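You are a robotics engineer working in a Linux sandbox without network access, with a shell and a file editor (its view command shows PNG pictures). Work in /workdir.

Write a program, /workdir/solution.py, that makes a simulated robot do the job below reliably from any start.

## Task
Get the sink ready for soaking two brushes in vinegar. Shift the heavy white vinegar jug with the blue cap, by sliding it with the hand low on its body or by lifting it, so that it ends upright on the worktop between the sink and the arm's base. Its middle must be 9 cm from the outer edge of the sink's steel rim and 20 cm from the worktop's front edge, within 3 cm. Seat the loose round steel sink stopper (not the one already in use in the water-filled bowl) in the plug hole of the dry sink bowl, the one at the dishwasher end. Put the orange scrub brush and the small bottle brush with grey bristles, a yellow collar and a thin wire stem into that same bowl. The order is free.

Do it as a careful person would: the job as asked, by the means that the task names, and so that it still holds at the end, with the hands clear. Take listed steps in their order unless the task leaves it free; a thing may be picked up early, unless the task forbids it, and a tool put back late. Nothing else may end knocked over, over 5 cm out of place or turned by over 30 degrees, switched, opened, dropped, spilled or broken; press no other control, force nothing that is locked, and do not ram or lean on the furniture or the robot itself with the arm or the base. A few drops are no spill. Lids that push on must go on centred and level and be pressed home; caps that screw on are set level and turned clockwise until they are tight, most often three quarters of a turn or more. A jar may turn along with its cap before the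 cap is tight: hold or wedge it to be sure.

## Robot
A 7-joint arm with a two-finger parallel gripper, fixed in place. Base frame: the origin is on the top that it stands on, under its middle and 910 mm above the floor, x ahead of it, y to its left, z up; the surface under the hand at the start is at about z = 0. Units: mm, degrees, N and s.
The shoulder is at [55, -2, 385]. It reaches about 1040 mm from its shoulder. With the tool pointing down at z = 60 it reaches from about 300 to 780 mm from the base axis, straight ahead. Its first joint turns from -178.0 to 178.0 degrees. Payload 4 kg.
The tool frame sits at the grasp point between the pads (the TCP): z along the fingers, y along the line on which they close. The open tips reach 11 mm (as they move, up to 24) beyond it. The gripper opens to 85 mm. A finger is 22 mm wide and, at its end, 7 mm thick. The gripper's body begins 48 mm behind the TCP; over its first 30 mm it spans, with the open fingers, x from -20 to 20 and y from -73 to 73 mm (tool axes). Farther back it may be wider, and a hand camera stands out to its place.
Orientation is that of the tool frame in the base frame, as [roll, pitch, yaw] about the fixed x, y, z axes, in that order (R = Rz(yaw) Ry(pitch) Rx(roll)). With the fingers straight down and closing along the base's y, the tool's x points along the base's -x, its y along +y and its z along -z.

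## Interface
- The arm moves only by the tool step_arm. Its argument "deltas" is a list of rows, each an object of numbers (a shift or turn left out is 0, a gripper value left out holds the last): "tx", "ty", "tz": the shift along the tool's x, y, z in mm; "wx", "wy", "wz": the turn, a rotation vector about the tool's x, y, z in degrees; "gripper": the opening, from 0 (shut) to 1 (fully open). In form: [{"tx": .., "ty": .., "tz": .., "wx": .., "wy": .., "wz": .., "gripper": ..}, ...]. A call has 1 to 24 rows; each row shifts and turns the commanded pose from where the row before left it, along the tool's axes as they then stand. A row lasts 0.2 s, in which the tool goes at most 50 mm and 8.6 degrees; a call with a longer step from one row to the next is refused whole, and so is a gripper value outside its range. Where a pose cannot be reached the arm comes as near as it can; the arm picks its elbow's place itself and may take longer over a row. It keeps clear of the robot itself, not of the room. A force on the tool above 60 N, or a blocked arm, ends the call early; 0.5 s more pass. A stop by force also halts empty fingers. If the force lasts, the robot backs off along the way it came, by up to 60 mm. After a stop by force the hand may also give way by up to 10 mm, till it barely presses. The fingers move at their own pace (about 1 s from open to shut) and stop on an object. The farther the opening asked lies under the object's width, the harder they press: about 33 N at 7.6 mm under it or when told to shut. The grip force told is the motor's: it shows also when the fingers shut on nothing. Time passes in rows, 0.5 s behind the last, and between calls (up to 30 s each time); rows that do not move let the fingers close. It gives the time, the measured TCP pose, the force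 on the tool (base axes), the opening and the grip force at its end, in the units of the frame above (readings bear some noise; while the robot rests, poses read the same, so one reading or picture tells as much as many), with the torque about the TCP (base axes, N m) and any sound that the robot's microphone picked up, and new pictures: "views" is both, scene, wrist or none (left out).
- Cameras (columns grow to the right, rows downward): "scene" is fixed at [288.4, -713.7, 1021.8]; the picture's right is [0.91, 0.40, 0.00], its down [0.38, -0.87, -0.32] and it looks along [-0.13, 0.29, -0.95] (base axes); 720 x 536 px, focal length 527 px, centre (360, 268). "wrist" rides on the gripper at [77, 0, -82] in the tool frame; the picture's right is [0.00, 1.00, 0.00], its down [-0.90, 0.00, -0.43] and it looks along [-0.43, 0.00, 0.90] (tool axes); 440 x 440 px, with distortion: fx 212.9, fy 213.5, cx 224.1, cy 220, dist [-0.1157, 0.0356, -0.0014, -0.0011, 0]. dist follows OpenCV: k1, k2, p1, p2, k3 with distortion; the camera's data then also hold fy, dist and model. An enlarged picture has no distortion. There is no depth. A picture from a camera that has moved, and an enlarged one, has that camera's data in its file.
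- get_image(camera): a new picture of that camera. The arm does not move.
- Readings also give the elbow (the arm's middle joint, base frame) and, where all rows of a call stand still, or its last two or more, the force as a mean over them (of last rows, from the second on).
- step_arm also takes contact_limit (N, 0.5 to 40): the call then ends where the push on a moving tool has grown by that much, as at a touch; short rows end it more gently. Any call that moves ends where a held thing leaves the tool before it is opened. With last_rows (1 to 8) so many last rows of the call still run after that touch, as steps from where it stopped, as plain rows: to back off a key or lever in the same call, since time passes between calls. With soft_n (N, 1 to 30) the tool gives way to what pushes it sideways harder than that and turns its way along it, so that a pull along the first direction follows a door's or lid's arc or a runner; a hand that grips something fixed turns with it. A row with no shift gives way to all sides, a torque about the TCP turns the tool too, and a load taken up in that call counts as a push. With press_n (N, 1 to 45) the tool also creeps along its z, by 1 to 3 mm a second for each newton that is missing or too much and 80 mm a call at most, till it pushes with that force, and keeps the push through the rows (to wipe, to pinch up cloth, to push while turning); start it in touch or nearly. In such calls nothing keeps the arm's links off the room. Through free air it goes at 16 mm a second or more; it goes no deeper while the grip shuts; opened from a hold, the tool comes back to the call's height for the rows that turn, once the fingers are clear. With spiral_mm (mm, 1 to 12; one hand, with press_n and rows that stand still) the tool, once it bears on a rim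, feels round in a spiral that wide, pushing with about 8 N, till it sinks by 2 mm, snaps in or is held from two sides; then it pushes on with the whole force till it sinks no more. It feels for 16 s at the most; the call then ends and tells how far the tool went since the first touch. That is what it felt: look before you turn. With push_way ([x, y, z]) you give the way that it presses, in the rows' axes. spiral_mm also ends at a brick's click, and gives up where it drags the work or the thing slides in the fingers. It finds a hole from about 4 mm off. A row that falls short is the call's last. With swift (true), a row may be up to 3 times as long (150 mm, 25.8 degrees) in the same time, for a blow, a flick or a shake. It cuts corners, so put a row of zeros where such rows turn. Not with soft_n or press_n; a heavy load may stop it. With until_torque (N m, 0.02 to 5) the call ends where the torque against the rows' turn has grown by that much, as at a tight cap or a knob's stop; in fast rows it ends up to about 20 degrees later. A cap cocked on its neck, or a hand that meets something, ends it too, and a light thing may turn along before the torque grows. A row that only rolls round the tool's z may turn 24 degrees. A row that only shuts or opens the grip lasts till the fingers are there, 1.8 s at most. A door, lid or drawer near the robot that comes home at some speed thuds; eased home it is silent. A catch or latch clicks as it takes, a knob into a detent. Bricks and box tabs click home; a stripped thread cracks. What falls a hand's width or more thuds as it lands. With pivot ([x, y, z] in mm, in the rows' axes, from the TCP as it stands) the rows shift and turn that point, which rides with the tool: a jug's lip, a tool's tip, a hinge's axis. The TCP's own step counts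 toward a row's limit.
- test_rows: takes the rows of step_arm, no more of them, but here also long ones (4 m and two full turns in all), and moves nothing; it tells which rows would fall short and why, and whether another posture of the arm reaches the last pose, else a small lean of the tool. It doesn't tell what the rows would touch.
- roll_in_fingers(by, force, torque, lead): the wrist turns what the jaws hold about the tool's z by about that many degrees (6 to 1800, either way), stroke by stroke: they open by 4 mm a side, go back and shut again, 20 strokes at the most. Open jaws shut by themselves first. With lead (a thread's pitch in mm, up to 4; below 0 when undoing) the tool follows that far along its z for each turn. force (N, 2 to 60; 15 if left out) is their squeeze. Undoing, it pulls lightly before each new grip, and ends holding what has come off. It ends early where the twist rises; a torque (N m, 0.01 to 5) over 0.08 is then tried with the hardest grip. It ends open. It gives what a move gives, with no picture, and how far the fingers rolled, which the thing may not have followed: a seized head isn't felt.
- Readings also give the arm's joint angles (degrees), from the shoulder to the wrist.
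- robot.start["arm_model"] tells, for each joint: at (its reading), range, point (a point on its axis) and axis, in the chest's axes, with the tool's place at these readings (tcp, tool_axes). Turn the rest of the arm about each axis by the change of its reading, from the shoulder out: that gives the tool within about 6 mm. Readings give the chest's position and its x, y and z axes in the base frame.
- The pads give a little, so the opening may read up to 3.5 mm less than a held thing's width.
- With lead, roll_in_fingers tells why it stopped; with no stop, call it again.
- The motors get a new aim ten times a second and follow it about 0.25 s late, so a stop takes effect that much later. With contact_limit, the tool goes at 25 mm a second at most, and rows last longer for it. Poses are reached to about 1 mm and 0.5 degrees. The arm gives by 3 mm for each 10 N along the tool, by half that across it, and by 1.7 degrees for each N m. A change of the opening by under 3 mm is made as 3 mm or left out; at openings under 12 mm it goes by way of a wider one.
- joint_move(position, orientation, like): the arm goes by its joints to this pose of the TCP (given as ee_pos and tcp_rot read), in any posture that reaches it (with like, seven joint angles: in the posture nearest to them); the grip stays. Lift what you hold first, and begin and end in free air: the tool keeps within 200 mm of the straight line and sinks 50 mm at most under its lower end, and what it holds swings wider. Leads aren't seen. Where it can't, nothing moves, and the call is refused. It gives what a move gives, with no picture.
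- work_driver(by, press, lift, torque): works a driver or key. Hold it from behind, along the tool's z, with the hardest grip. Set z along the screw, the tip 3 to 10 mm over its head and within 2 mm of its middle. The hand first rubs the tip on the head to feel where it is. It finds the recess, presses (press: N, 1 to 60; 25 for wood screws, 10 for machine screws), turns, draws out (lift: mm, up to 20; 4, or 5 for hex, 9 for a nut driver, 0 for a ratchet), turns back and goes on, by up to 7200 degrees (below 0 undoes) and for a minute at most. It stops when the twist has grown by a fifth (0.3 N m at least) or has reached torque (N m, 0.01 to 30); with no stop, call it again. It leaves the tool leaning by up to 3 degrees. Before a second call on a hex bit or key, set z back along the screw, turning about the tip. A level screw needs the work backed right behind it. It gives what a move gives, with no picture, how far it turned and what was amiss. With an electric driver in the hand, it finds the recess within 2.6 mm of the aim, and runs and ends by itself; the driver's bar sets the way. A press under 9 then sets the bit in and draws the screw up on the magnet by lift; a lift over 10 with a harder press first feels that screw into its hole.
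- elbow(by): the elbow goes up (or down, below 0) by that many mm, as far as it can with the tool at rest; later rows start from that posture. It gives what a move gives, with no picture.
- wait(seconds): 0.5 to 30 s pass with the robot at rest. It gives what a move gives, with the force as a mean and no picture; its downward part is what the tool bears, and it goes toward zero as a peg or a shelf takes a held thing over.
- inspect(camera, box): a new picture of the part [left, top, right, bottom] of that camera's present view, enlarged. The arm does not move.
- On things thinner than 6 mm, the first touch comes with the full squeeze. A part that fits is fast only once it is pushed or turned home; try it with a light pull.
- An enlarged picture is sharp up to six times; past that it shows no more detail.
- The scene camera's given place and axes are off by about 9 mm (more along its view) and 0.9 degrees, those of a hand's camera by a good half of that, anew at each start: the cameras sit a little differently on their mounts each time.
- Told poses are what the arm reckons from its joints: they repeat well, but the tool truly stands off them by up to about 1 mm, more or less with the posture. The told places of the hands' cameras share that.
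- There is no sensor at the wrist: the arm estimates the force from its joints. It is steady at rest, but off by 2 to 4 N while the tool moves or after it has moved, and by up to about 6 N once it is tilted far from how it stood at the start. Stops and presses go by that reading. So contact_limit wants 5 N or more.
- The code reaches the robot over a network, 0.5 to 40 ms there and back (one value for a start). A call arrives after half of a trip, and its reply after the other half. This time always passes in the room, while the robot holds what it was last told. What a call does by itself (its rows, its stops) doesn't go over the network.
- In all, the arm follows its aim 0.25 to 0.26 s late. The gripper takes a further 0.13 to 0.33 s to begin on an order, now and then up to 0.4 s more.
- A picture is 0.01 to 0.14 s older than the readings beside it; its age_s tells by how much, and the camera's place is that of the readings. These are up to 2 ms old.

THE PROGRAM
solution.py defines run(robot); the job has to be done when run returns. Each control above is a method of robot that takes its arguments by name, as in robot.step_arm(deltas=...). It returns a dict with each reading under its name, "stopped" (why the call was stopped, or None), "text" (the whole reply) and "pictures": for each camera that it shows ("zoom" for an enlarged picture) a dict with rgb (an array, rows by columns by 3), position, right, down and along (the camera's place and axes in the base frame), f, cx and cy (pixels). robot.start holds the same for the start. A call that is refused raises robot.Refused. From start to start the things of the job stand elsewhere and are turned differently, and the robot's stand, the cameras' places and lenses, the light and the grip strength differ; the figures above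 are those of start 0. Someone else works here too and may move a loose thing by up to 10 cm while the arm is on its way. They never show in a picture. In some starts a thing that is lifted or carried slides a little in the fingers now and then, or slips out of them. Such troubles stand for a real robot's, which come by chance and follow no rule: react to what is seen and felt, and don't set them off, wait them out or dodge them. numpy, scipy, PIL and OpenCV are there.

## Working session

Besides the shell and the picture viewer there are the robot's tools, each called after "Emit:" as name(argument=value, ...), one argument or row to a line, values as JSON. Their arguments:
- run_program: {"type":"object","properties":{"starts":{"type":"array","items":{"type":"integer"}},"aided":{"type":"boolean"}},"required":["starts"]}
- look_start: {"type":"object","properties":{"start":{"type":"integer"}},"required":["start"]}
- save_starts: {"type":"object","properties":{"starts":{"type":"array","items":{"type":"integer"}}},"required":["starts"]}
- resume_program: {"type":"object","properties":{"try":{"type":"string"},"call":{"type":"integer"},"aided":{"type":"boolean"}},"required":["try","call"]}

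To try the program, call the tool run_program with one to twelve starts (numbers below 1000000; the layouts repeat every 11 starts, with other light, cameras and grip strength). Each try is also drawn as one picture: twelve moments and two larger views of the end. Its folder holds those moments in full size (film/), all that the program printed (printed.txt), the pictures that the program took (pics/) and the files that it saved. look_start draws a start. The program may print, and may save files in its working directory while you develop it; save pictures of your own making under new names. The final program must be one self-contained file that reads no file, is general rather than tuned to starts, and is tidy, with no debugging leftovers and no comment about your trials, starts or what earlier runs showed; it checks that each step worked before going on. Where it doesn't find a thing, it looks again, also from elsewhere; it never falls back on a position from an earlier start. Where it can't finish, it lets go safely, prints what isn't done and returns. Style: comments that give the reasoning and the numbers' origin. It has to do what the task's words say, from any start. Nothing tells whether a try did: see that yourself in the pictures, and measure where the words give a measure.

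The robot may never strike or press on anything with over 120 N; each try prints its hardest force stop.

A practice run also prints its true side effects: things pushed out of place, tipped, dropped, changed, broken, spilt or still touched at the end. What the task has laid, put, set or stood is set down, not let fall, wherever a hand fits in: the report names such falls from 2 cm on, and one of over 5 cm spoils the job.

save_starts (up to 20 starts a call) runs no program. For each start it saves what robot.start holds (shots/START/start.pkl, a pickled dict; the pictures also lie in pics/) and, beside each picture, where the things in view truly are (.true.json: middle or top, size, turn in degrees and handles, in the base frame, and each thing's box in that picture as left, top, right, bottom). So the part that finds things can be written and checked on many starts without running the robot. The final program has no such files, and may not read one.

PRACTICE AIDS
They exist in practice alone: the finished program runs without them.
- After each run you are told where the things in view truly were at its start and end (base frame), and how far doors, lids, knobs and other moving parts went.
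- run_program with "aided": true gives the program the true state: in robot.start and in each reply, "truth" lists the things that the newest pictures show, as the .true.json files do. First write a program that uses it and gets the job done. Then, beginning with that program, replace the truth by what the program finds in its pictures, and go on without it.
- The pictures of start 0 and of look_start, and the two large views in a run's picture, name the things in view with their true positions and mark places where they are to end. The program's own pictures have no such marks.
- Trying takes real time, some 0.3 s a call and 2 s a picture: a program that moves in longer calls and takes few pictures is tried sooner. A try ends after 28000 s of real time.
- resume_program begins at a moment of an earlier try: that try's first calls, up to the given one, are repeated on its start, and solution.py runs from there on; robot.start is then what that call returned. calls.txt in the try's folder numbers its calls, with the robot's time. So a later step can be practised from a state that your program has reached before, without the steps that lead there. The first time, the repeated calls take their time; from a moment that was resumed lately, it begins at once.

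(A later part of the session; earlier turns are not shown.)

```bash
cd /workdir; cat src/10_geometry.py src/20_arm.py src/25_room.py
```

```text
import itertools
from collections import Counter
from typing import Callable, NamedTuple

import cv2
import numpy as np
from scipy import ndimage
from scipy.optimize import least_squares
from scipy.spatial.transform import Rotation

UP = np.array([0.0, 0.0, 1.0])


class Trouble(Exception):
    """A step cannot be finished; the message says why."""


def unit(vector):
    return np.asarray(vector, float) / np.linalg.norm(vector)


def flat(point):
    return np.array([point[0], point[1], 0.0])


def heading(degrees):
    return np.array([np.cos(np.radians(degrees)), np.sin(np.radians(degrees)), 0.0])


def bearing(vector):
    return np.degrees(np.arctan2(vector[1], vector[0]))


def wrap(degrees):
    return (degrees + 180.0) % 360.0 - 180.0


def turn(axis, degrees):
    return cv2.Rodrigues(np.asarray(axis, float) * np.radians(degrees))[0]


def turn_between(a, b):
    """Rotation vector (degrees, in a's axes) that takes orientation a to b."""
    return Rotation.from_matrix(a.T @ b).as_rotvec(degrees=True)


def hand(facing, lean=0.0, tip=0.0):
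    """Tool orientation with the camera's side facing that bearing.

    tip swings the fingertips from straight down toward the tool's -y;
    lean then swings them toward the camera's side.
    """
    x = heading(facing)
    upright = np.column_stack([x, np.cross(-UP, x), -UP])
    return upright @ turn([1, 0, 0], tip) @ turn([0, 1, 0], lean)


class Chain:
    """The arm's kinematics, built from the model that the robot tells."""

    def __init__(self, start):
        model, chest = start["arm_model"], np.array(start["chest position"])
        self.at = np.array(model["at"])
        self.points = np.array(model["point"]) + chest
        self.axes = np.array([unit(axis) for axis in model["axis"]])
        self.tcp = np.array(model["tcp"]) + chest
        self.tool = np.array(model["tool_axes"]).T
        # Shoulder to wrist, with the elbow still bent by some 25 degrees.
        self.stretch = 0.975 * np.linalg.norm(np.diff(self.points[[1, 3, 5]], axis=0), axis=1).sum()
        self.hand_length = np.linalg.norm(self.tcp - self.points[5])
        # 3 degrees inside the stops, so that small corrections stay possible.
        self.low, self.high = (np.array(model["range"]) + [3.0, -3.0]).T

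    def forward(self, joints):
        """TCP position, tool orientation, and a point on each joint's axis and its direction."""
        rot, shift, points, axes = np.eye(3), np.zeros(3), [], []
        for point, axis, angle in zip(self.points, self.axes, joints - self.at):
            points.append(rot @ point + shift)
            axes.append(rot @ axis)
            step = turn(axis, angle)
            shift, rot = shift + rot @ (point - step @ point), rot @ step
        return rot @ self.tcp + shift, rot @ self.tool, np.array(points), np.array(axes)

    def reaches(self, pos, rot):
        shoulder = flat(self.points[0]) + self.points[1, 2] * UP
        return np.linalg.norm(pos - self.hand_length * rot[:, 2] - shoulder) < self.stretch

    def posture(self, pos, rot, swing=0.0):
        """Elbow-up joint angles for a pose, or None; swing, the third joint's angle, leans the elbow aside."""
        if not self.reaches(pos, rot):
            return None
        way = bearing(pos - self.hand_length * rot[:, 2] - self.points[0])
        joints, free = np.array([way, 35, swing, 80, 0, 55, wrap(bearing(rot[:, 0]) - way)]), np.arange(7) != 2
        for _ in range(30):  # damped Newton steps; a radian of the tool's turn counts as 200 mm
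            now, turned, points, axes = self.forward(joints)
            miss = np.r_[pos - now, 200.0 * cv2.Rodrigues(rot @ turned.T)[0].ravel()]
            if np.linalg.norm(miss) < 0.5:
                # A wrist that is straight, or bent over backward, would spin round on the way there.
                return joints if joints[5] > 5.0 and abs(joints[4]) < 120.0 else None
            effect = np.c_[np.cross(axes, now - points), 200.0 * axes][free]
            step = np.degrees(np.linalg.solve(effect @ effect.T + 25.0 * np.eye(6), effect @ miss))
            joints[free] += step * min(1.0, 25.0 / np.abs(step).max())
            joints = np.clip(joints, self.low, self.high)
        return None

    def nearby(self, pos, joints):
        """The least change of joints that has the fingers pointing down at pos, or None."""
        def miss(trial):
            now, turned = self.forward(trial)[:2]
            return np.r_[now - pos, 200.0 * (turned[:, 2] + UP), 0.01 * (trial - joints)]
        fit = least_squares(miss, np.clip(joints, self.low + 0.1, self.high - 0.1),
                            bounds=(self.low, self.high), ftol=1e-3, max_nfev=40)
        return fit.x if np.linalg.norm(fit.fun[:6]) < 1.5 else None


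class Arm:
    """Moves in absolute terms, and keeps the newest readings."""

    def __init__(self, robot):
        self.robot = robot
        self.chain = Chain(robot.start)
        self._note(robot.start)

    def _note(self, reply):
        self.pos = np.array(reply["ee_pos"], float)
        self.rot = Rotation.from_euler("xyz", reply["tcp_rot"], degrees=True).as_matrix()
        self.joints = np.array(reply["joint angles"], float)
        self.force = np.array(reply["ft_force"], float)
        self.opening = float(reply["grip_width"])
        self.stopped = reply["stopped"]
        self.dropped = "left the tool" in (self.stopped or "")

    def line(self, pos, rot=None, step=25.0, **options):
        """Straight move in rows of `step` mm. True unless something stopped it."""
        twist = turn_between(self.rot, self.rot if rot is None else rot)
        count = int(max(np.linalg.norm(pos - self.pos) / step, np.linalg.norm(twist) / 6.0)) + 1
        shift, axes, rows = (pos - self.pos) / count, self.rot, []
        for _ in range(count):
            values = np.r_[axes.T @ shift, twist / count]
            rows.append(dict(zip(("tx", "ty", "tz", "wx", "wy", "wz"), values.tolist())))
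            axes = axes @ turn(twist, 1.0 / count)
        for first in range(0, count, 24):
            self._note(self.robot.step_arm(deltas=rows[first:first + 24], **options))
            if self.stopped:
                return False
        return True

    def by_joints(self, goal, pose=None):
        """Follows the straight line in joint space, in hops too short to stray from it."""
        start = self.joints
        count = int(np.max(np.abs(goal - start) / [30, 30, 40, 30, 60, 40, 100])) + 1
        for hop in range(1, count + 1):
            joints = start + (goal - start) * hop / count
            pos, rot = pose if pose and hop == count else self.chain.forward(joints)[:2]
            angles = Rotation.from_matrix(rot).as_euler("xyz", degrees=True)
            try:
                self._note(self.robot.joint_move(position=pos.tolist(), orientation=angles.tolist(),
                                                 like=joints.tolist()))
            except self.robot.Refused:
                self.line(pos, rot)  # over so short a hop the straight line is much the same way
            if self.stopped:
                return False
        return True

    def grip(self, opening):
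        self._note(self.robot.step_arm(deltas=[{"gripper": opening / 85.0}]))

    def rise_to(self, hub):
        """Takes the hand to `hub` in whatever posture the arm has. True unless something stopped it."""
        # Far from the hub the hand may start at a wall cabinet's edge, near it beside the jug. So it
        # first goes level, but not within 250 mm of the hub, and then rises slantwise.
        rise, toward = max(0.0, 400.0 - self.pos[2]), flat(hub - self.pos)
        away = max(np.linalg.norm(toward), 1.0)
        level = np.clip(away - 250.0, 0.0, 60.0)
        corners = [self.pos + toward * level / away, self.pos + toward * min(1.0, (level + rise) / away) + rise * UP]
        for goal in corners + [hub]:
            count = int(np.ceil((np.linalg.norm(goal - self.pos) - 3.0) / 150.0))
            for pos in np.linspace(self.pos, goal, count + 1)[1:]:
                joints = self.chain.nearby(pos, self.joints)
                if joints is None or not self.by_joints(joints):
                    return False
        return True

    def unfold(self, hub):
        """From any start, brings the hand to `hub` in the plain elbow-up posture."""
        onward = 30.0 * np.sign(wrap(bearing(hub) - bearing(self.pos)))
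        if not any(self.rise_to(hub) for _ in range(3)):
            raise Trouble("the arm cannot leave its start")
        plain = self.chain.posture(hub, hand(bearing(hub)))
        legs = [plain]
        if self.joints[5] < 0:
            # A wrist bent over backward is straightened, rolled round and bent again. That
            # needs room, so the arm first turns farther from what cramped it at the start.
            aside = plain + [onward, 0, 0, 0, 0, 0, 0]
            legs = [np.r_[self.joints[0] + onward, self.joints[1:]],
                    np.r_[aside[:4], self.joints[4], 0.0, self.joints[6]],
                    np.r_[aside[:5], 0.0, aside[6]], aside, plain]
        if not all(self.by_joints(leg) for leg in legs):
            raise Trouble("the arm was stopped while it unfolded")


def box_gap(points, low, high):
    """Distance of points from a box, below 0 inside it."""
    beyond = np.maximum(np.asarray(low) - points, points - np.asarray(high))
    return np.linalg.norm(np.maximum(beyond, 0.0), axis=-1) + np.minimum(beyond.max(axis=-1), 0.0)


class Room:
    """The fixtures that the arm must keep off, hung on the plug hole as the camera finds it.

    The sink's frame has its origin over the hole at worktop height; its first axis runs along
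    the worktop away from the arm and its second toward the front edge. Sizes in that frame
    were measured on this make of sink and tap, from pictures redrawn to scale.
    """

    FLOOR = -159.0
    WALL = -335.0
    FILLET = 55.0  # the floor is flat from this far inside the bowl's opening
    ROUGH_RIM, ROUGH_FRONT = -200.0, 300.0  # only to aim the camera by; both are then measured

    def __init__(self, hole, along):
        self.hole, self.along, self.jug = hole, along, None
        self.axes = np.array([heading(along), heading(along + 90), UP])

    def point(self, ahead, aside, z=0.0):
        return flat(self.hole) + np.array([ahead, aside, z]) @ self.axes

    def local(self, points):
        return (points - flat(self.hole)) @ self.axes.T

    def inside_bowl(self, points):
        """How far points lie inside the bowl's opening: 372 by 430 mm, with corners of 90 mm radius."""
        return 90.0 - box_gap(self.local(points)[..., :2], [-85, -145], [107, 105])

    def surface(self, point):
        return self.FLOOR if self.inside_bowl(point) > 0 else 0.0

    def gaps(self, points):
        """Distance from the nearest of worktop, bowl, wall, tap, wall cabinet, stack of cups and jug."""
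        local, z = self.local(points), points[:, 2]
        inside = self.inside_bowl(points) + 0.15 * np.minimum(z, 0.0)  # the bowl's walls slope inward
        sink = np.where(z > 0, np.hypot(z, np.maximum(inside, 0.0)), np.minimum(inside, z - self.FLOOR))
        gaps = [sink, local[:, 1] - self.WALL, box_gap(local, [5, self.WALL, 145], [300, -30, 900]),
                box_gap(local, [-2000, self.WALL, 490], [-665, -15, 2000]),
                box_gap(local, [-447, 225, 0], [-417, 255, 200]) - 50.0]
        if self.jug is not None:
            # Its handle stands out 92 mm up to a height of 270; above that there is only the cap.
            polar = np.column_stack([np.linalg.norm(flat(self.jug) - points * [1, 1, 0], axis=1), z])
            gaps += [box_gap(polar, [-92, -200], [92, 270]), box_gap(polar, [-25, 0], [25, self.jug[2]])]
        return np.min(gaps, axis=0)

    def clutter_gaps(self, points):
        """Distance from the strip along the wall where bottles and tall brushes are kept."""
        return box_gap(self.local(points)[:, 1:], [-900, -200], [self.WALL + 90, 270])


class Pilot:
    """Chooses postures and ways that keep the arm, the hand and its load off the room."""

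    # Balls (x, y, z, radius in tool axes) round the palm, the wrist, the camera and its fittings.
    BODY = [(0, 0, -75, 40), (0, 0, -120, 46), (0, 0, -170, 46), (0, 0, -220, 46), (0, 0, -265, 46),
            (0, 0, -309, 60), (85, 0, -95, 22), (58, 28, -160, 25), (58, -28, -160, 25), (-58, 0, -90, 26)]

    def __init__(self, arm, room):
        self.arm, self.room = arm, room
        self.load = []  # balls round what the hand carries
        self.shunned = []  # postures on the way to which the arm met something

    def hand_balls(self, pos, rot, opening, tips=True):
        """World centres and radii. Without `tips`, the parts that are meant to come close are left out."""
        finger = [(opening / 2 + 14, -20, 14), (48 + opening / 8, -62, 17)] + tips * [(opening / 2 + 4, 12, 12)]
        balls = np.array(self.BODY + [(0, side * y, z, radius) for y, z, radius in finger for side in (-1, 1)]
                         + tips * self.load, float)
        return pos + balls[:, :3] @ rot.T, balls[:, 3]

    def hand_gaps(self, pos, rot, opening, tips=True):
        """The hand's distance from the fixtures, and from the clutter along the wall."""
        centres, radii = self.hand_balls(pos, rot, opening, tips)
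        return np.min(self.room.gaps(centres) - radii), np.min(self.room.clutter_gaps(centres) - radii)

    def link_gap(self, joints):
        shoulder, elbow, wrist = self.arm.chain.forward(joints)[2][[1, 3, 5]]
        centres = np.r_[np.linspace(shoulder, elbow, 12)[2:], np.linspace(elbow, wrist, 9)]
        # The links are 47 mm in radius, and pass each other side by side at the elbow.
        radii = np.maximum(47.0, 72.0 - 0.25 * np.linalg.norm(centres - elbow, axis=1))
        return np.min(self.room.gaps(centres) - radii)

    def posture(self, pos, rot, swings=(0.0, 20.0, -20.0, 35.0, -35.0)):
        """Joint angles with the links 12 mm clear, the elbow swung aside if need be; or None."""
        for swing in swings:
            joints = self.arm.chain.posture(pos, rot, swing)
            if joints is None and swing == 0.0:
                break
            # Lower than -5 degrees at the shoulder, the arm folds back too near its own base.
            if (joints is not None and joints[1] > -5.0 and self.link_gap(joints) > 12.0
                    and all(np.abs(joints - other)[:4].max() > 8.0 for other in self.shunned)):
                return joints
        return None

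    def is_free(self, pos, rot):
        return min(self.hand_gaps(pos, rot, self.arm.opening)) > 15.0 and self.posture(pos, rot) is not None

    def shortfall(self, stations):
        """By how much the way through these postures fails to keep 15 mm off; at its ends it need only gain room."""
        path = np.concatenate([np.linspace(a, b, int(np.abs(b - a).max() / 3.0) + 8)
                               for a, b in zip(stations, stations[1:])])
        poses = [self.arm.chain.forward(joints)[:2] for joints in path]
        gaps = np.array([(*self.hand_gaps(*pose, self.arm.opening), self.link_gap(joints))
                         for pose, joints in zip(poses, path)])
        gone = np.cumsum(np.r_[0.0, np.abs(np.diff(path, axis=0)).max(axis=1)])[:, None]
        needed = np.minimum(15.0, np.minimum(gaps[0] + 0.3 * gone, gaps[-1] + 0.3 * (gone[-1] - gone)))
        return np.max(needed - gaps)

    def detours(self, pos, rot):
        """Lists of poses to pass through: none, then ever higher ones over the bowl's near edge."""
        yield []
        here, turned, upright = self.arm.pos, self.arm.rot, hand(self.room.along)
        for z in (100.0, 180.0, 280.0, 400.0):
            rise = [(flat(here) + max(z, here[2]) * UP, turned)]
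            sink = [(flat(pos) + max(z, pos[2]) * UP, rot)]
            for middle in (self.room.point(Room.ROUGH_RIM, aside, z) for aside in (0.0, 60.0)):
                yield from ([(middle, rot)], [(middle, upright)], rise + [(middle, upright)] + sink,
                            [(middle, turned), (middle, rot)], rise + [(middle, turned), (middle, rot)] + sink)
            yield rise + sink

    def route(self, pos, rot):
        """The first way that is clear, or else the least cramped one, as pairs of posture and pose; or None."""
        least, best = 10.0, None
        for detour in self.detours(pos, rot):
            poses = detour + [(pos, rot)]
            stations = [self.posture(*pose) for pose in poses]
            if all(joints is not None for joints in stations):
                shortfall = self.shortfall([self.arm.joints] + stations)
                if shortfall < least:
                    least, best = shortfall, list(zip(stations, poses))
                if shortfall < 3.0:
                    break
        return best

    def draw_back(self):
        """Moves the hand straight toward the open, if that gains room: under the tap, any arc would meet it."""
        arm = self.arm
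        back = arm.pos + 100.0 * unit(self.room.point(Room.ROUGH_RIM, 0.0, 200.0) - arm.pos)
        here, there = (self.hand_gaps(pos, arm.rot, arm.opening)[0] for pos in (arm.pos, back))
        return there > here and arm.line(back, contact_limit=10.0)

    def go(self, pos, rot):
        route = self.route(pos, rot) or (self.draw_back() and self.route(pos, rot))
        if not route:
            raise Trouble("there is no clear way")
        for joints, pose in route:
            if not self.arm.by_joints(joints, pose):
                self.shunned += [] if self.arm.dropped else [joints]
                raise Trouble(self.arm.stopped)
```

```bash
cd /workdir; cat src/30_eye.py src/40_calib.py src/50_find.py
```

```text
class View:
    """One undistorted picture with its camera. `mount` corrects the told pose:
    a turn (degrees) and a shift (mm), both in the camera's own axes."""

    def __init__(self, picture, mount=np.zeros(6)):
        self.rgb = np.asarray(picture["rgb"], np.uint8)
        self.f, self.centre = picture["f"], np.array([picture["cx"], picture["cy"]])
        self.told_pos = np.array(picture["position"], float)
        self.told_rot = np.column_stack([picture["right"], picture["down"], picture["along"]])
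        self.remount(mount)

    def remount(self, mount):
        self.pos = self.told_pos + self.told_rot @ mount[3:]
        self.rot = self.told_rot @ turn(mount[:3], 1.0)

    def pixel(self, points):
        local = (points - self.pos) @ self.rot
        return self.centre + self.f * local[..., :2] / np.maximum(local[..., 2:], 1.0)

    def ray(self, pixels):
        slope = (np.asarray(pixels, float) - self.centre) / self.f
        return np.concatenate([slope, np.ones_like(slope[..., :1])], axis=-1) @ self.rot.T

    def at_height(self, pixels, z):
        ray = self.ray(pixels)
        return self.pos + ray * (z - self.pos[2]) / ray[..., 2:]

    def sample(self, points, image=None):
        """What the picture shows at these world points (a 2-D array of them)."""
        pixels = (self.pixel(points) - 0.5).astype(np.float32)
        return cv2.remap(self.rgb if image is None else image, pixels, None, cv2.INTER_LINEAR)

    def sees(self, points):
        """Which points are in the picture and above the fingers, which rise to 7 degrees under its axis."""
        x, y = np.moveaxis(self.pixel(points), -1, 0)
        bottom = min(self.rgb.shape[0] - 2, self.centre[1] + 0.12 * self.f)
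        return (x > 2) & (x < self.rgb.shape[1] - 2) & (y > 2) & (y < bottom)


def level_grid(centre, half, pitch, facing=0.0):
    """Points of a level square round `centre`; columns run along `facing`, rows to its left."""
    steps = np.arange(-half, half + pitch / 2, pitch)
    return centre + steps[None, :, None] * heading(facing) + steps[:, None, None] * heading(facing + 90)


class Eye:
    """The hand camera."""

    def __init__(self, arm):
        self.arm, self.mount = arm, np.zeros(6)
        lens = arm.robot.start["pictures"]["wrist"]
        told = View(lens)
        self.size, self.f, self.centre = told.rgb.shape[0], told.f, told.centre
        self.barrel = lens["dist"][:2]
        self.offset = arm.rot.T @ (told.pos - arm.pos)
        self.axes = arm.rot.T @ told.rot

    def pose_for(self, point, distance, rot):
        """TCP position from which the point is seen 15 degrees over the camera's axis, clear of the fingers."""
        sight = rot @ self.axes @ unit([0.0, -np.tan(np.radians(15.0)), 1.0])
        return point - distance * sight - rot @ self.offset

    def look(self, point=None, span=None):
        """The whole view, or an enlarged part of it that is `span` mm wide at `point`."""
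        half, middle = self.size / 2, np.full(2, self.size / 2)
        if point is not None:
            local = (self.arm.rot.T @ (point - self.arm.pos) - self.offset) @ self.axes
            slope = local[:2] / local[2]
            square = min(slope @ slope, 1.5)
            middle = self.centre + self.f * slope * (1 + self.barrel[0] * square + self.barrel[1] * square ** 2)
            half = np.clip(self.f * span / 2 / local[2], self.size / 12, self.size / 2)
            middle = np.clip(middle, half, self.size - half)
        box = [int(edge) for edge in np.r_[middle - half, middle + half]]
        return View(self.arm.robot.inspect(camera="wrist", box=box)["pictures"]["zoom"], self.mount)


def grey(rgb):
    return cv2.cvtColor(rgb, cv2.COLOR_RGB2GRAY).astype(np.float32)


def blur(image, sigma):
    return cv2.GaussianBlur(image, (0, 0), sigma)


def speckle(view, grid):
    """The fine pattern that the view shows on a grid of 1 mm pitch, without the shading."""
    top = grey(view.sample(grid))
    return blur(top, 0.7) - blur(top, 4.0)


def peak_offset(scores, row, column):
    """Sub-cell place (columns, rows) of a maximum, from parabolas through its neighbours."""
    def vertex(before, top, after):
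        return 0.5 * (before - after) / min(before - 2 * top + after, -1e-9)
    return np.array([vertex(*scores[row, column - 1:column + 2]), vertex(*scores[row - 1:row + 2, column])])


def speckle_matches(views, centre, reach):
    """Pixel pairs that show the same 28 mm patch of the worktop, found within `reach` mm."""
    grid, half = level_grid(centre, 200.0, 1.0), 14
    tops = [speckle(view, grid) for view in views]
    border = half + reach
    valid = [ndimage.minimum_filter(view.sees(grid), 2 * border + 1) for view in views]
    spots = range(border, len(grid) - border, 24)
    matches = []
    for a, b in itertools.combinations(range(len(views)), 2):
        pairs = []
        for row, column in itertools.product(spots, spots):
            if not (valid[a][row, column] and valid[b][row, column]):
                continue
            patch = tops[a][row - half:row + half + 1, column - half:column + half + 1]
            field = tops[b][row - border:row + border + 1, column - border:column + border + 1]
            scores = cv2.matchTemplate(field, patch, cv2.TM_CCOEFF_NORMED)
            _, best, _, (x, y) = cv2.minMaxLoc(scores)
            if best < 0.6 or not (0 < x < 2 * reach and 0 < y < 2 * reach):
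                continue
            # An edge matches all along itself; speckle matches in one place only.
            rivals = scores.copy()
            rivals[max(y - 3, 0):y + 4, max(x - 3, 0):x + 4] = -1
            if rivals.max() < best - 0.25:
                shift = np.r_[peak_offset(scores, y, x) + [x - reach, y - reach], 0.0]
                pairs.append([views[a].pixel(grid[row, column]), views[b].pixel(grid[row, column] + shift)])
        if pairs:
            matches.append((views[a], views[b], np.array(pairs)))
    return matches


def fit_mount(views, centre):
    """The camera's true seat on the hand: the one under which all views agree about the worktop."""
    def disagreement(mount):
        for view in views:
            view.remount(mount)
        gaps = [a.at_height(pairs[:, 0], 0.0) - b.at_height(pairs[:, 1], 0.0) for a, b, pairs in matches]
        return np.concatenate(gaps)[:, :2].ravel()

    mount = np.zeros(6)
    for reach in (26, 8):  # told poses are some 5 mm and 0.5 degrees off, in two views at once
        matches = speckle_matches(views, centre, reach)
        if sum(len(pairs) for _, _, pairs in matches) < 60:
            return None
        mount = least_squares(disagreement, mount, loss="soft_l1", f_scale=0.3).x
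        error = np.median(np.abs(disagreement(mount)))
    return mount if error < 1.0 else None


class Plan:
    """A picture redrawn as seen from straight above, true to scale at the height of `centre`."""

    def __init__(self, view, centre, half):
        self.pitch = float(np.clip(np.linalg.norm(centre - view.pos) / view.f, 0.4, 2.0))
        self.grid = level_grid(centre, half, self.pitch)
        self.valid = view.sees(self.grid)
        self.rgb = view.sample(self.grid)

    def point(self, column, row):
        return self.grid[0, 0] + self.pitch * np.array([column, row, 0.0])

    def colours(self):
        """Smoothed red, green and blue; the offset keeps their ratios calm in the dark."""
        return np.moveaxis(blur(self.rgb.astype(np.float32), 0.8) + 8.0, -1, 0)

    def blobs(self, mask, least):
        """The world points of each patch of the mask that covers `least` square mm."""
        count, labels, stats, _ = cv2.connectedComponentsWithStats((mask & self.valid).astype(np.uint8))
        return [self.grid[labels == k] for k in range(1, count)
                if stats[k, cv2.CC_STAT_AREA] * self.pitch ** 2 >= least]


def long_axis(points):
    """Middle of a patch, its long direction, and each point's place along and across that."""
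    middle = points.mean(axis=0)
    axis = np.r_[np.linalg.eigh(np.cov((points - middle)[:, :2].T))[1][:, 1], 0.0]
    return middle, axis, (points - middle) @ axis, (points - middle) @ np.cross(UP, axis)


def fan(view, image, centre, ways, along, across):
    """The image on a strip (along x across, mm) for each bearing out from `centre`."""
    return np.array([view.sample(centre + np.asarray(along)[:, None, None] * heading(way)
                                 + np.asarray(across)[None, :, None] * heading(way + 90), image)
                     for way in ways])


def edge_slopes(plan):
    """Each point's change of brightness as a complex number, 0 outside the picture."""
    image = blur(np.log(grey(plan.rgb) + 20.0), 1.0)
    slope = cv2.Sobel(image, cv2.CV_32F, 1, 0) + 1j * cv2.Sobel(image, cv2.CV_32F, 0, 1)
    return slope * ndimage.binary_erosion(plan.valid, iterations=4)


def find_rings(view, near, reach, bands, least):
    """Centres, best first, of bands (inner, outer, sign) of round (+1) or spoke-like (-1) edges.

    Only the edges' directions count, since steel is as bright or as dark as what it mirrors.
    A perfect pattern scores 1 and clutter about 0; centres that score under `least` are left out.
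    """
    outer = max(band[1] for band in bands)
    plan = Plan(view, near, reach + outer)
    slope = edge_slopes(plan)
    edges = slope ** 2 / (np.abs(slope) ** 2 + 0.1 ** 2)
    steps = np.arange(-int(outer / plan.pitch), int(outer / plan.pitch) + 1) * plan.pitch
    spoke = steps[None, :] + 1j * steps[:, None]
    scores = np.ones(slope.shape)
    for inner, outer, sign in bands:
        band = (np.abs(spoke) >= inner) & (np.abs(spoke) <= outer)
        wanted = sign * band * np.exp(2j * np.angle(spoke)) / band.sum()
        agreement = sum(cv2.filter2D(part(edges), -1, part(wanted), borderType=cv2.BORDER_CONSTANT)
                        for part in (np.real, np.imag))
        seen = cv2.filter2D(plan.valid.astype(np.float32), -1, band / band.sum(), borderType=cv2.BORDER_CONSTANT)
        scores = np.minimum(scores, agreement / np.maximum(seen, 0.7))
    scores[np.abs(plan.grid - near).max(axis=-1) > reach] = -1.0
    while scores.max() > least:
        centre = plan.point(*cv2.minMaxLoc(scores)[3])
        scores[np.linalg.norm(plan.grid - centre, axis=-1) < outer] = -1.0
        yield centre


def centre_rings(view, centre, inner, outer):
    """Refines a centre: the normals of round edges all pass through the true one."""
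    plan = Plan(view, centre, outer + 15.0)
    slope = edge_slopes(plan).ravel()
    points, strength = plan.grid.reshape(-1, 3)[:, :2], np.abs(slope)
    tangents = np.column_stack([-slope.imag, slope.real]) / (strength[:, None] + 1e-6)
    for tolerance in np.geomspace(10.0, 2.0, 12):
        radius = np.linalg.norm(points - centre[:2], axis=1)
        miss = np.sum(tangents * (points - centre[:2]), axis=1)
        weight = (radius > inner) * (radius < outer) * np.minimum(strength, 1.0) / (1 + (miss / tolerance) ** 2) ** 2
        weighted = tangents.T * weight
        centre = centre + np.r_[np.linalg.lstsq(weighted @ tangents, weighted @ miss, rcond=None)[0], 0.0]
    return centre


# Each finder is given a view, a place to search round (at the height to assume) and how far to
# search. It returns the point to grip or aim at and the thing's bearing, or None.

OPEN_HOLE = [(13, 24, -1), (34, 59, 1)]  # the strainer's spokes within the flange, 114 mm across


def see_flange(view, near, reach):
    """The plug hole's steel flange, whether or not the stopper is in."""
    for centre in find_rings(view, near, reach, [(44, 59, 1)], 0.35):
        return centre_rings(view, centre, 51, 61), 0.0
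    return None


def see_open_hole(view, near, reach):
    """The strainer's spokes tell the open hole from the stopped one of the other bowl."""
    for centre in find_rings(view, near, reach, OPEN_HOLE, 0.25):
        return see_flange(view, centre, 15.0)
    return None


def see_underside(view, near, reach):
    """The stopper's black rubber underside, 76 mm across; as it lies tilted, it shows as an ellipse."""
    plan = Plan(view, near, reach + 60.0)
    image = blur(grey(plan.rgb), 0.8)
    for limit in (35, 50, 65, 80):  # how dark it comes out depends on the exposure
        for points in plan.blobs(image < limit, 2500.0):
            middle, _, along, across = long_axis(points)
            # An even ellipse's half axes are twice its points' spread.
            long, short = 2 * along.std(), 2 * across.std()
            filled = len(points) * plan.pitch ** 2 / (np.pi * long * short)
            if 34 < long < 50 and 22 < short < 42 and filled > 0.985 and np.abs(middle - near).max() < reach:
                return middle, bearing(middle)
    return None


def see_stopper(view, near, reach):
    """The stopper's rolled rim, 62 to 82 mm across, with no spokes inside it; or else its underside."""
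    for centre in find_rings(view, near, reach, [(28, 35, 1), (35, 42, 1)], 0.4):
        if next(find_rings(view, centre, 15.0, OPEN_HOLE[:1], 0.15), None) is None:
            return centre_rings(view, centre, 30, 44), bearing(centre)
    return see_underside(view, near, reach)


def see_scrub_brush(view, near, reach):
    """The thickest part of the orange handle, and the bearing from there to the head."""
    plan = Plan(view, near, reach + 150.0)
    red, green, blue = plan.colours()
    orange = (red > 1.6 * green) & (red > 2.2 * blue) & (red > 60)
    for points in sorted(plan.blobs(orange, 900.0), key=len, reverse=True):
        middle, axis, along, across = long_axis(points)
        # 167 mm long, or 110 where the bristles hide the head.
        if not (95 < np.ptp(along) < 200 and np.ptp(across) < 45):
            continue
        if np.sum(along > along.max() - 55) > np.sum(along < along.min() + 55):
            axis, along = -axis, -along
        from_butt = along - along.min()
        grip = points[np.abs(from_butt - 40.0) < 5].mean(axis=0)
        if np.abs(grip - near).max() < reach:
            return grip, bearing(points[np.abs(from_butt - 75.0) < 5].mean(axis=0)
                                 - points[np.abs(from_butt - 20.0) < 5].mean(axis=0))
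    return None


def see_bottle_brush(view, near, reach):
    """The yellow collar, and the bearing from there along the wire stem."""
    plan = Plan(view, near, reach + 15.0)
    red, green, blue = plan.colours()
    yellow = (green > 1.6 * blue) & (red > green) & (red < 1.55 * green) & (red > 50)
    yellow = cv2.morphologyEx(yellow.astype(np.uint8), cv2.MORPH_CLOSE, np.ones((5, 5), np.uint8)) > 0
    image = np.log(grey(view.rgb) + 20.0)
    best, found = 0.0, None
    for points in plan.blobs(yellow, 25.0):
        collar, axis, along, across = long_axis(points)
        if not (8 < np.ptp(along) < 24 and np.ptp(across) < 11):  # it measures 16 by 6 mm
            continue
        # The stem is a line that differs from both its sides, in line with the collar.
        ways = bearing(axis) + np.r_[-20:20:0.5, 160:200:0.5]
        left, line, right = np.moveaxis(fan(view, image, collar, ways, np.arange(14, 70), [-2.5, 0, 2.5]), -1, 0)
        wire = np.median(np.minimum(np.abs(line - left), np.abs(line - right)), axis=1)
        # The bristles are the roughest thing in sight and lie at the collar's other end.
        ends = fan(view, image, collar, bearing(axis) + np.array([180, 0]), np.arange(15, 50), np.arange(-10, 11))
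        rough = np.median(np.abs(np.diff(ends, axis=1)), axis=(1, 2))
        end = int(np.argmax(rough))
        half = slice(80 * end, 80 * end + 80)
        score = min(wire[half].max(), rough[end])
        if score > max(best, 0.04):
            best, found = score, (collar, wrap(ways[half][np.argmax(wire[half])]))
    return found


def see_jug(view, near, reach):
    """The top of the blue cap, and the bearing from there to the handle."""
    plan = Plan(view, near, reach + 40.0)
    red, green, blue = plan.colours()
    # The cap is a violet blue; sponges and tiles are greener.
    cap = (blue > 1.5 * green) & (blue > 1.5 * red) & (green < 1.6 * red)
    for points in sorted(plan.blobs(cap, 1000.0), key=len, reverse=True):
        _, _, along, across = long_axis(points)
        filled = len(points) * plan.pitch ** 2 / (np.ptp(along) * np.ptp(across))
        if not (38 < np.ptp(across) < 56 and np.ptp(along) < 70 and filled > 0.68):  # 46 mm across
            continue
        # The cap's side shows toward the camera only, so its far edge is the top's.
        middle = points.mean(axis=0)
        away = unit(flat(middle - view.pos) + 1e-6)
        top = middle + away * (np.max((points - middle) @ away) - np.ptp(points @ np.cross(UP, away)) / 2)
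        # The handle, 22 mm thick and 50 mm lower, is a white bar with darker worktop on both sides.
        ways = np.arange(0, 360, 4)
        strips = fan(view, view.rgb[..., 2].astype(np.float32), top - 50 * UP, ways,
                     np.arange(50, 66, 2), [-24, -20, -4, 0, 4, 20, 24]).mean(axis=1)
        bar = strips[:, 2:5].mean(axis=1) - np.maximum(strips[:, :2].mean(axis=1), strips[:, 5:].mean(axis=1))
        return top, wrap(float(ways[np.argmax(bar)]))
    return None


def crossing(sights):
    """The point nearest to all lines of sight, each given as (camera position, point on the line)."""
    normals = [np.eye(3) - np.outer(unit(point - camera), unit(point - camera)) for camera, point in sights]
    return np.linalg.solve(sum(normals), sum(n @ camera for n, (camera, _) in zip(normals, sights)))


def edge_bearing(view, centre):
    """Bearing, to within a quarter turn, of the straight level edges that a kitchen is full of."""
    image = blur(np.log(grey(view.rgb) + 20.0), 0.8)

    def straightness(way):
        grid = level_grid(centre, 330.0, 2.0, way)
        top, seen = view.sample(grid, image), view.sees(grid)
        rows = np.diff(top, axis=0) * (seen[1:] & seen[:-1])
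        columns = np.diff(top, axis=1) * (seen[:, 1:] & seen[:, :-1])
        return np.sum(rows.sum(axis=1) ** 2) + np.sum(columns.sum(axis=0) ** 2)

    rough = max(np.arange(0.0, 90.0, 1.5), key=straightness)
    return max(rough + np.arange(-1.5, 1.6, 0.25), key=straightness)


def worktop_end(views, start, way):
    """The point where the bare worktop ends, going from `start` on that bearing, or None.

    Its speckle looks the same in any two views; steel, and the floor far below, do not.
    """
    grid = level_grid(start, 260.0, 1.0, way)[200:321, 220:]
    tops = [ndimage.gaussian_filter1d(top, 0.8, axis=0) - ndimage.gaussian_filter1d(top, 4.0, axis=0)
            for top in (grey(view.sample(grid)) for view in views)]
    seen = [ndimage.binary_erosion(view.sees(grid), iterations=8, border_value=1) for view in views]
    both, power = np.zeros((2, grid.shape[1]))
    for a, b in itertools.combinations(range(len(views)), 2):
        shared = seen[a] & seen[b]
        both += np.sum(shared * tops[a] * tops[b], axis=0)
        power += np.sum(shared * (tops[a] ** 2 + tops[b] ** 2) / 2, axis=0)
    alike = both / np.maximum(power, 1e-6)
    level = np.median(alike[:80])
    end = int(np.argmax(np.cumsum(alike - level / 2)))
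    in_view = end + 12 < len(power) and power[end + 12] > 0
    return grid[60, end] if level > 0.4 and in_view else None


def has_room_for_jug(views, start, end):
    """Whether two views show only speckle within 100 mm of the way, as far as the jug at `start` lets it be seen."""
    grid = level_grid(end, 200.0, 1.0)
    a, b = (speckle(view, grid) for view in views)
    alike = blur(a * b, 8.0) / (blur((a * a + b * b) / 2, 8.0) + 1e-6)
    apart = np.linalg.norm(grid[..., None, :] - np.linspace(start, end, 6), axis=-1)
    return np.mean(alike[(apart.min(axis=-1) < 100.0) & (apart[..., 0] > 150.0)] < 0.3) < 0.02
```

```bash
cd /workdir; cat dev/seat.py dev/t38.py dev/dbg.py dev/mkres.py dev/res.py; cat runs/044*/seat.txt; ls runs | tail -5
```

```text
def run(robot):
    pics={c:robot.get_image(camera=c)["pictures"][c] for c in ("wrist","scene")}
    robot.start["pictures"]=pics
    job=Job(robot); arm=job.arm
    job.room=room=Room(K(*HOLE),-45.0); job.pilot=Pilot(job.arm,room); job.eye.mount=np.array(MOUNT)
    job.jug_goal=K(*GOAL); job.bare_spot=job.jug_goal+np.array([35.0,60.0,0.0])@room.axes
    job.note(JUG,K(*CAP)); out=[]
    def truth():
        t=robot.get_image(camera='wrist')['truth']; t=t['things'] if isinstance(t,dict) else t
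        for x in t:
            if 'stopper' in str(x.get('name','')) : return (UV(np.array(x['centre'],float))-[754.2,-165.6,0]).round(1).tolist(),x.get('tilt')
    try:
      job.note(STOPPER,K(754,-165,-161))
      for off,d,keep in TRIALS:
        room.hole=K(*HOLE)+off*heading(-45+d)
        job.unsettled.add(STOPPER.name)
        line=f'off {off} dir {d} keep {keep}:'
        for n in range(8):
            try: done=job.attend_to(STOPPER,True)
            except Trouble as e: done=False; line+=f' !{e}'
            if n==0 and not keep: room.hole=K(*HOLE)
            if done: break
            line+=f' {truth()}'
        out.append(line+f' => {done}')
    finally:
        open('seat.txt','w').write('\n'.join(out)+'\n'); open('trace.txt','w').write('\n'.join(_log)+'\n')
from tools import *
import re
d=sorted(glob.glob('../runs/*/'))[-1]
f=lambda s:np.array(list(map(float,s.split())))
tr=open(d+'trace.txt').read()
res=re.findall(r'\(\[(.*?)\], (\d+)\)',open(d+'seat.txt').read())
steps=re.findall(r'plan\(sink stopper\) -> \(hand\((-?\d+),(\d+).*?\), \[(.*?)\], hand\((-?\d+).*\ntake_aim\(sink stopper\) -> \(\[(.*?)\].*\nfeel_down\(\[(.*?)\]\) -> (\S+).*\n(?:  shut.*\n)*?  shut w(\S+) at \[(.*?)\]\nfeel_down\(\[(.*?)\]\) -> (\S+)',tr)
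print(len(res),len(steps)); prev=np.array([2.4,0,-160]);pt=9
C=np.array([754.2,-165.6,0])
for (fa,ln,place,fb,aim,p0,s0,w,sh,p1,s1),(t,tilt) in zip(steps,res):
    a=heading(int(fa)+45); t=np.array(eval('['+t+']'))
    print(fa,fb,'was',prev[:2],pt,'seen err',(f(aim)-C-prev)[:2],'z',f(aim)[2],'skid %.1f'%((f(sh)-f(p0))@a),'short',s0,s1,'w',w,'aim',(f(place)-C)[:2],'got-aim',(t-f(place)+C)[:2],tilt)
    prev,pt=t,tilt


# ---- development tracing
import time as _time
np.set_printoptions(suppress=True,precision=1,linewidth=200)
def K(u,v,z=0): return np.array([(u+v)*.70711,(v-u)*.70711,z])
def UV(p): return np.array([(p[0]-p[1])*.70711,(p[0]+p[1])*.70711,p[2]])
_log=[]
def _fmt(x):
    if isinstance(x,Thing): return x.name
    if isinstance(x,np.ndarray) and x.shape==(3,): return str(UV(x))
    if isinstance(x,np.ndarray) and x.shape==(3,3):
        f=bearing(np.cross(x[:,1],-UP)); t=np.degrees(np.arcsin(-x[2,1])); l=turn_between(hand(f,0,t),x)[1]; return f'hand({f:.0f},{l:.0f},{t:.0f})'
    if isinstance(x,tuple): return '('+', '.join(map(_fmt,x))+')'
    if isinstance(x,list): return f'[{len(x)}]'
    if isinstance(x,float): return f'{x:.1f}'
    if isinstance(x,Room): return f'Room {UV(x.hole)} {x.along:.1f}'
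    return '.' if isinstance(x,View) else str(x)
def _trace(cls,name,extra=lambda s:''):
    f=getattr(cls,name)
    def g(self,*a,**k):
        t=_time.process_time()
        try: r=f(self,*a,**k)
        except Trouble as e:
            _log.append(f'{name}{_fmt(a[:1])} !! {e} {extra(self)}'); raise
        _log.append(f'{name}{_fmt(a[:1])} -> {_fmt(r)} {extra(self)} cpu{_time.process_time()-t:.0f}'); return r
    setattr(cls,name,g)
for _n in ('find_sink','search','take_aim','plan','put_back','put_jug_aside','turn_over'): _trace(Job,_n)
_trace(Job,'survey',lambda s:f'goal {_fmt(s.jug_goal)} hole {_fmt(s.room and s.room.hole)} mount {s.eye.mount}')
_trace(Job,'feel_down',lambda s:f'F{UV(s.arm.force)} w{s.arm.opening} el{UV(s.arm.chain.forward(s.arm.joints)[2][3]).round()}')
_g=Arm.grip
def _grip(self,w):
    _g(self,w)
    if w==0: _log.append(f'  shut w{self.opening} at {UV(self.pos)}')
Arm.grip=_grip
_note0=Arm._note
def _note(self,reply):
    _note0(self,reply); self.text=reply.get('text','')
    if self.stopped and 'as much as was asked' not in self.stopped: _log.append(f'  STOP t{reply["clock"]} {UV(self.pos)} w{self.opening} q{self.joints.round()} {self.stopped[:60]}')
    for k in reply:
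        if 'sound' in k and reply[k]: _log.append(f'  SOUND t{reply["clock"]} {UV(self.pos)} {reply[k]}')
Arm._note=_note
_bj=Arm.by_joints
def _by_joints(self,goal,pose=None):
    r=_bj(self,goal,pose)
    if r and np.abs(self.joints-goal).max()>15: _log.append(f'  POSTURE {goal} got {self.joints}')
    return r
Arm.by_joints=_by_joints
_init=Arm.__init__
def _arm_init(self,robot):
    class R:
        def __getattr__(s,n):
            f=getattr(robot,n)
            if n=='joint_move':
                def g(**k):
                    try: return f(**k)
                    except robot.Refused as e:
                        _log.append(f'  REFUSED {UV(np.array(k["position"]))} like {np.array(k["like"]).round()} from {self.joints.round()} {str(e)[:200]}'); raise
                return g
            return f
    _init(self,R())
Arm.__init__=_arm_init
_trace(Job,'stopper_is_seated',lambda s:f'aim {_fmt(s.room.hole)}')
_run=run
def run(robot):
    try: _run(robot)
    finally: open('trace.txt','w').write('\n'.join(_log)+'\n')
import re,sys
tr=open(f'/workdir/runs/{sys.argv[1]}/trace.txt').read()
g=re.search(r'goal \[(.*?)\] hole \[(.*?)\] mount \[(.*?)\]',tr); c=re.search(r'search\(vinegar jug\) -> \(\[(.*?)\]',tr)
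f=lambda s:tuple(map(float,s.split()))
open('/workdir/dev/preset.py','w').write(f'\nGOAL={f(g[1])};HOLE={f(g[2])};MOUNT={f(g[3])};CAP={f(c[1])}\nTHINGS=({sys.argv[2]},)\n')


import re as _re
def run(robot):
    pics={c:robot.get_image(camera=c)["pictures"][c] for c in ("wrist","scene")}
    robot.start["pictures"]=pics
    job=Job(robot)
    job.room=room=Room(K(*HOLE),-45.0); job.pilot=Pilot(job.arm,room); job.eye.mount=np.array(MOUNT)
    job.jug_goal=K(*GOAL); job.bare_spot=job.jug_goal+np.array([35.0,60.0,0.0])@room.axes
    job.note(JUG,K(*CAP)); job.note(STOPPER,job.arm.pos)
    try:
        undone=[t.name for t in THINGS if not job.finish(t)]
        print(undone)
    finally: open('trace.txt','w').write('\n'.join(_log)+'\n')
off 4 dir 0 keep 1: ([3.1, 0.8, -160.0], 8) ([2.4, 1.6, -160.0], 8) ([1.0, 0.1, -162.0], 0) => True
off 4 dir 90 keep 1: ([-1.8, 5.8, -159.0], 12) ([3.8, 3.0, -159.0], 11) ([1.7, 2.3, -162.0], 0) ([-1.1, -0.6, -162.0], 0) => True
off 4 dir 180 keep 1: ([-6.1, 1.6, -159.0], 12) ([-3.2, 0.1, -162.0], 0) ([2.4, 0.1, -162.0], 0) ([-2.5, -0.6, -162.0], 0) ([-1.1, 0.8, -162.0], 0) => True
off 4 dir 270 keep 1: ([-1.1, -2.0, -162.0], 0) => True
off 6 dir 0 keep 0: ([3.8, 1.6, -159.0], 11) ([-1.8, 1.6, -162.0], 0) => True
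off 6 dir 90 keep 0: ([-0.4, 7.2, -158.0], 14) ([4.5, -2.0, -159.0], 12) ([-1.8, -1.3, -162.0], 0) => True
off 6 dir 180 keep 0: ([-7.5, 1.6, -158.0], 13) ([5.9, -0.6, -158.0], 12) ([2.4, 0.1, -162.0], 0) ([-2.5, 0.8, -162.0], 0) ([-1.8, 0.1, -162.0], 0) => True
off 6 dir 270 keep 0: ([-1.1, -4.8, -159.0], 12) ([4.5, 0.8, -159.0], 10) ([-2.5, 3.7, -159.0], 9) ([2.4, 1.6, -160.0], 8) ([-1.1, 0.8, -162.0], 0) => True
off 7 dir 0 keep 1: ([6.7, 1.6, -158.0], 14) ([4.5, 0.8, -159.0], 11) ([3.1, 0.8, -162.0], 0) ([-0.4, 0.1, -162.0], 0) => True
off 7 dir 90 keep 1: ([-0.4, 7.2, -158.0], 14) ([3.1, 5.1, -158.0], 12) ([1.0, 3.0, -160.0], 9) ([2.4, 1.6, -162.0], 0) ([-3.2, 0.1, -160.0], 8) ([-1.1, -0.6, -162.0], 0) => True
off 7 dir 180 keep 1: ([-6.1, 1.6, -159.0], 12) ([-2.5, 0.8, -160.0], 8) ([-3.2, 0.1, -162.0], 0) ([3.8, -1.3, -159.0], 10) ([-5.4, 0.8, -159.0], 11) ([1.0, -1.3, -162.0], 0) => True
off 7 dir 270 keep 1: ([0.3, -4.8, -159.0], 12) ([2.4, -4.1, -159.0], 12) ([-2.5, -2.0, -162.0], 0) ([0.3, 0.8, -162.0], 0) => True
042_start120
042_start121
042_start122
043_start120
044_start120
```

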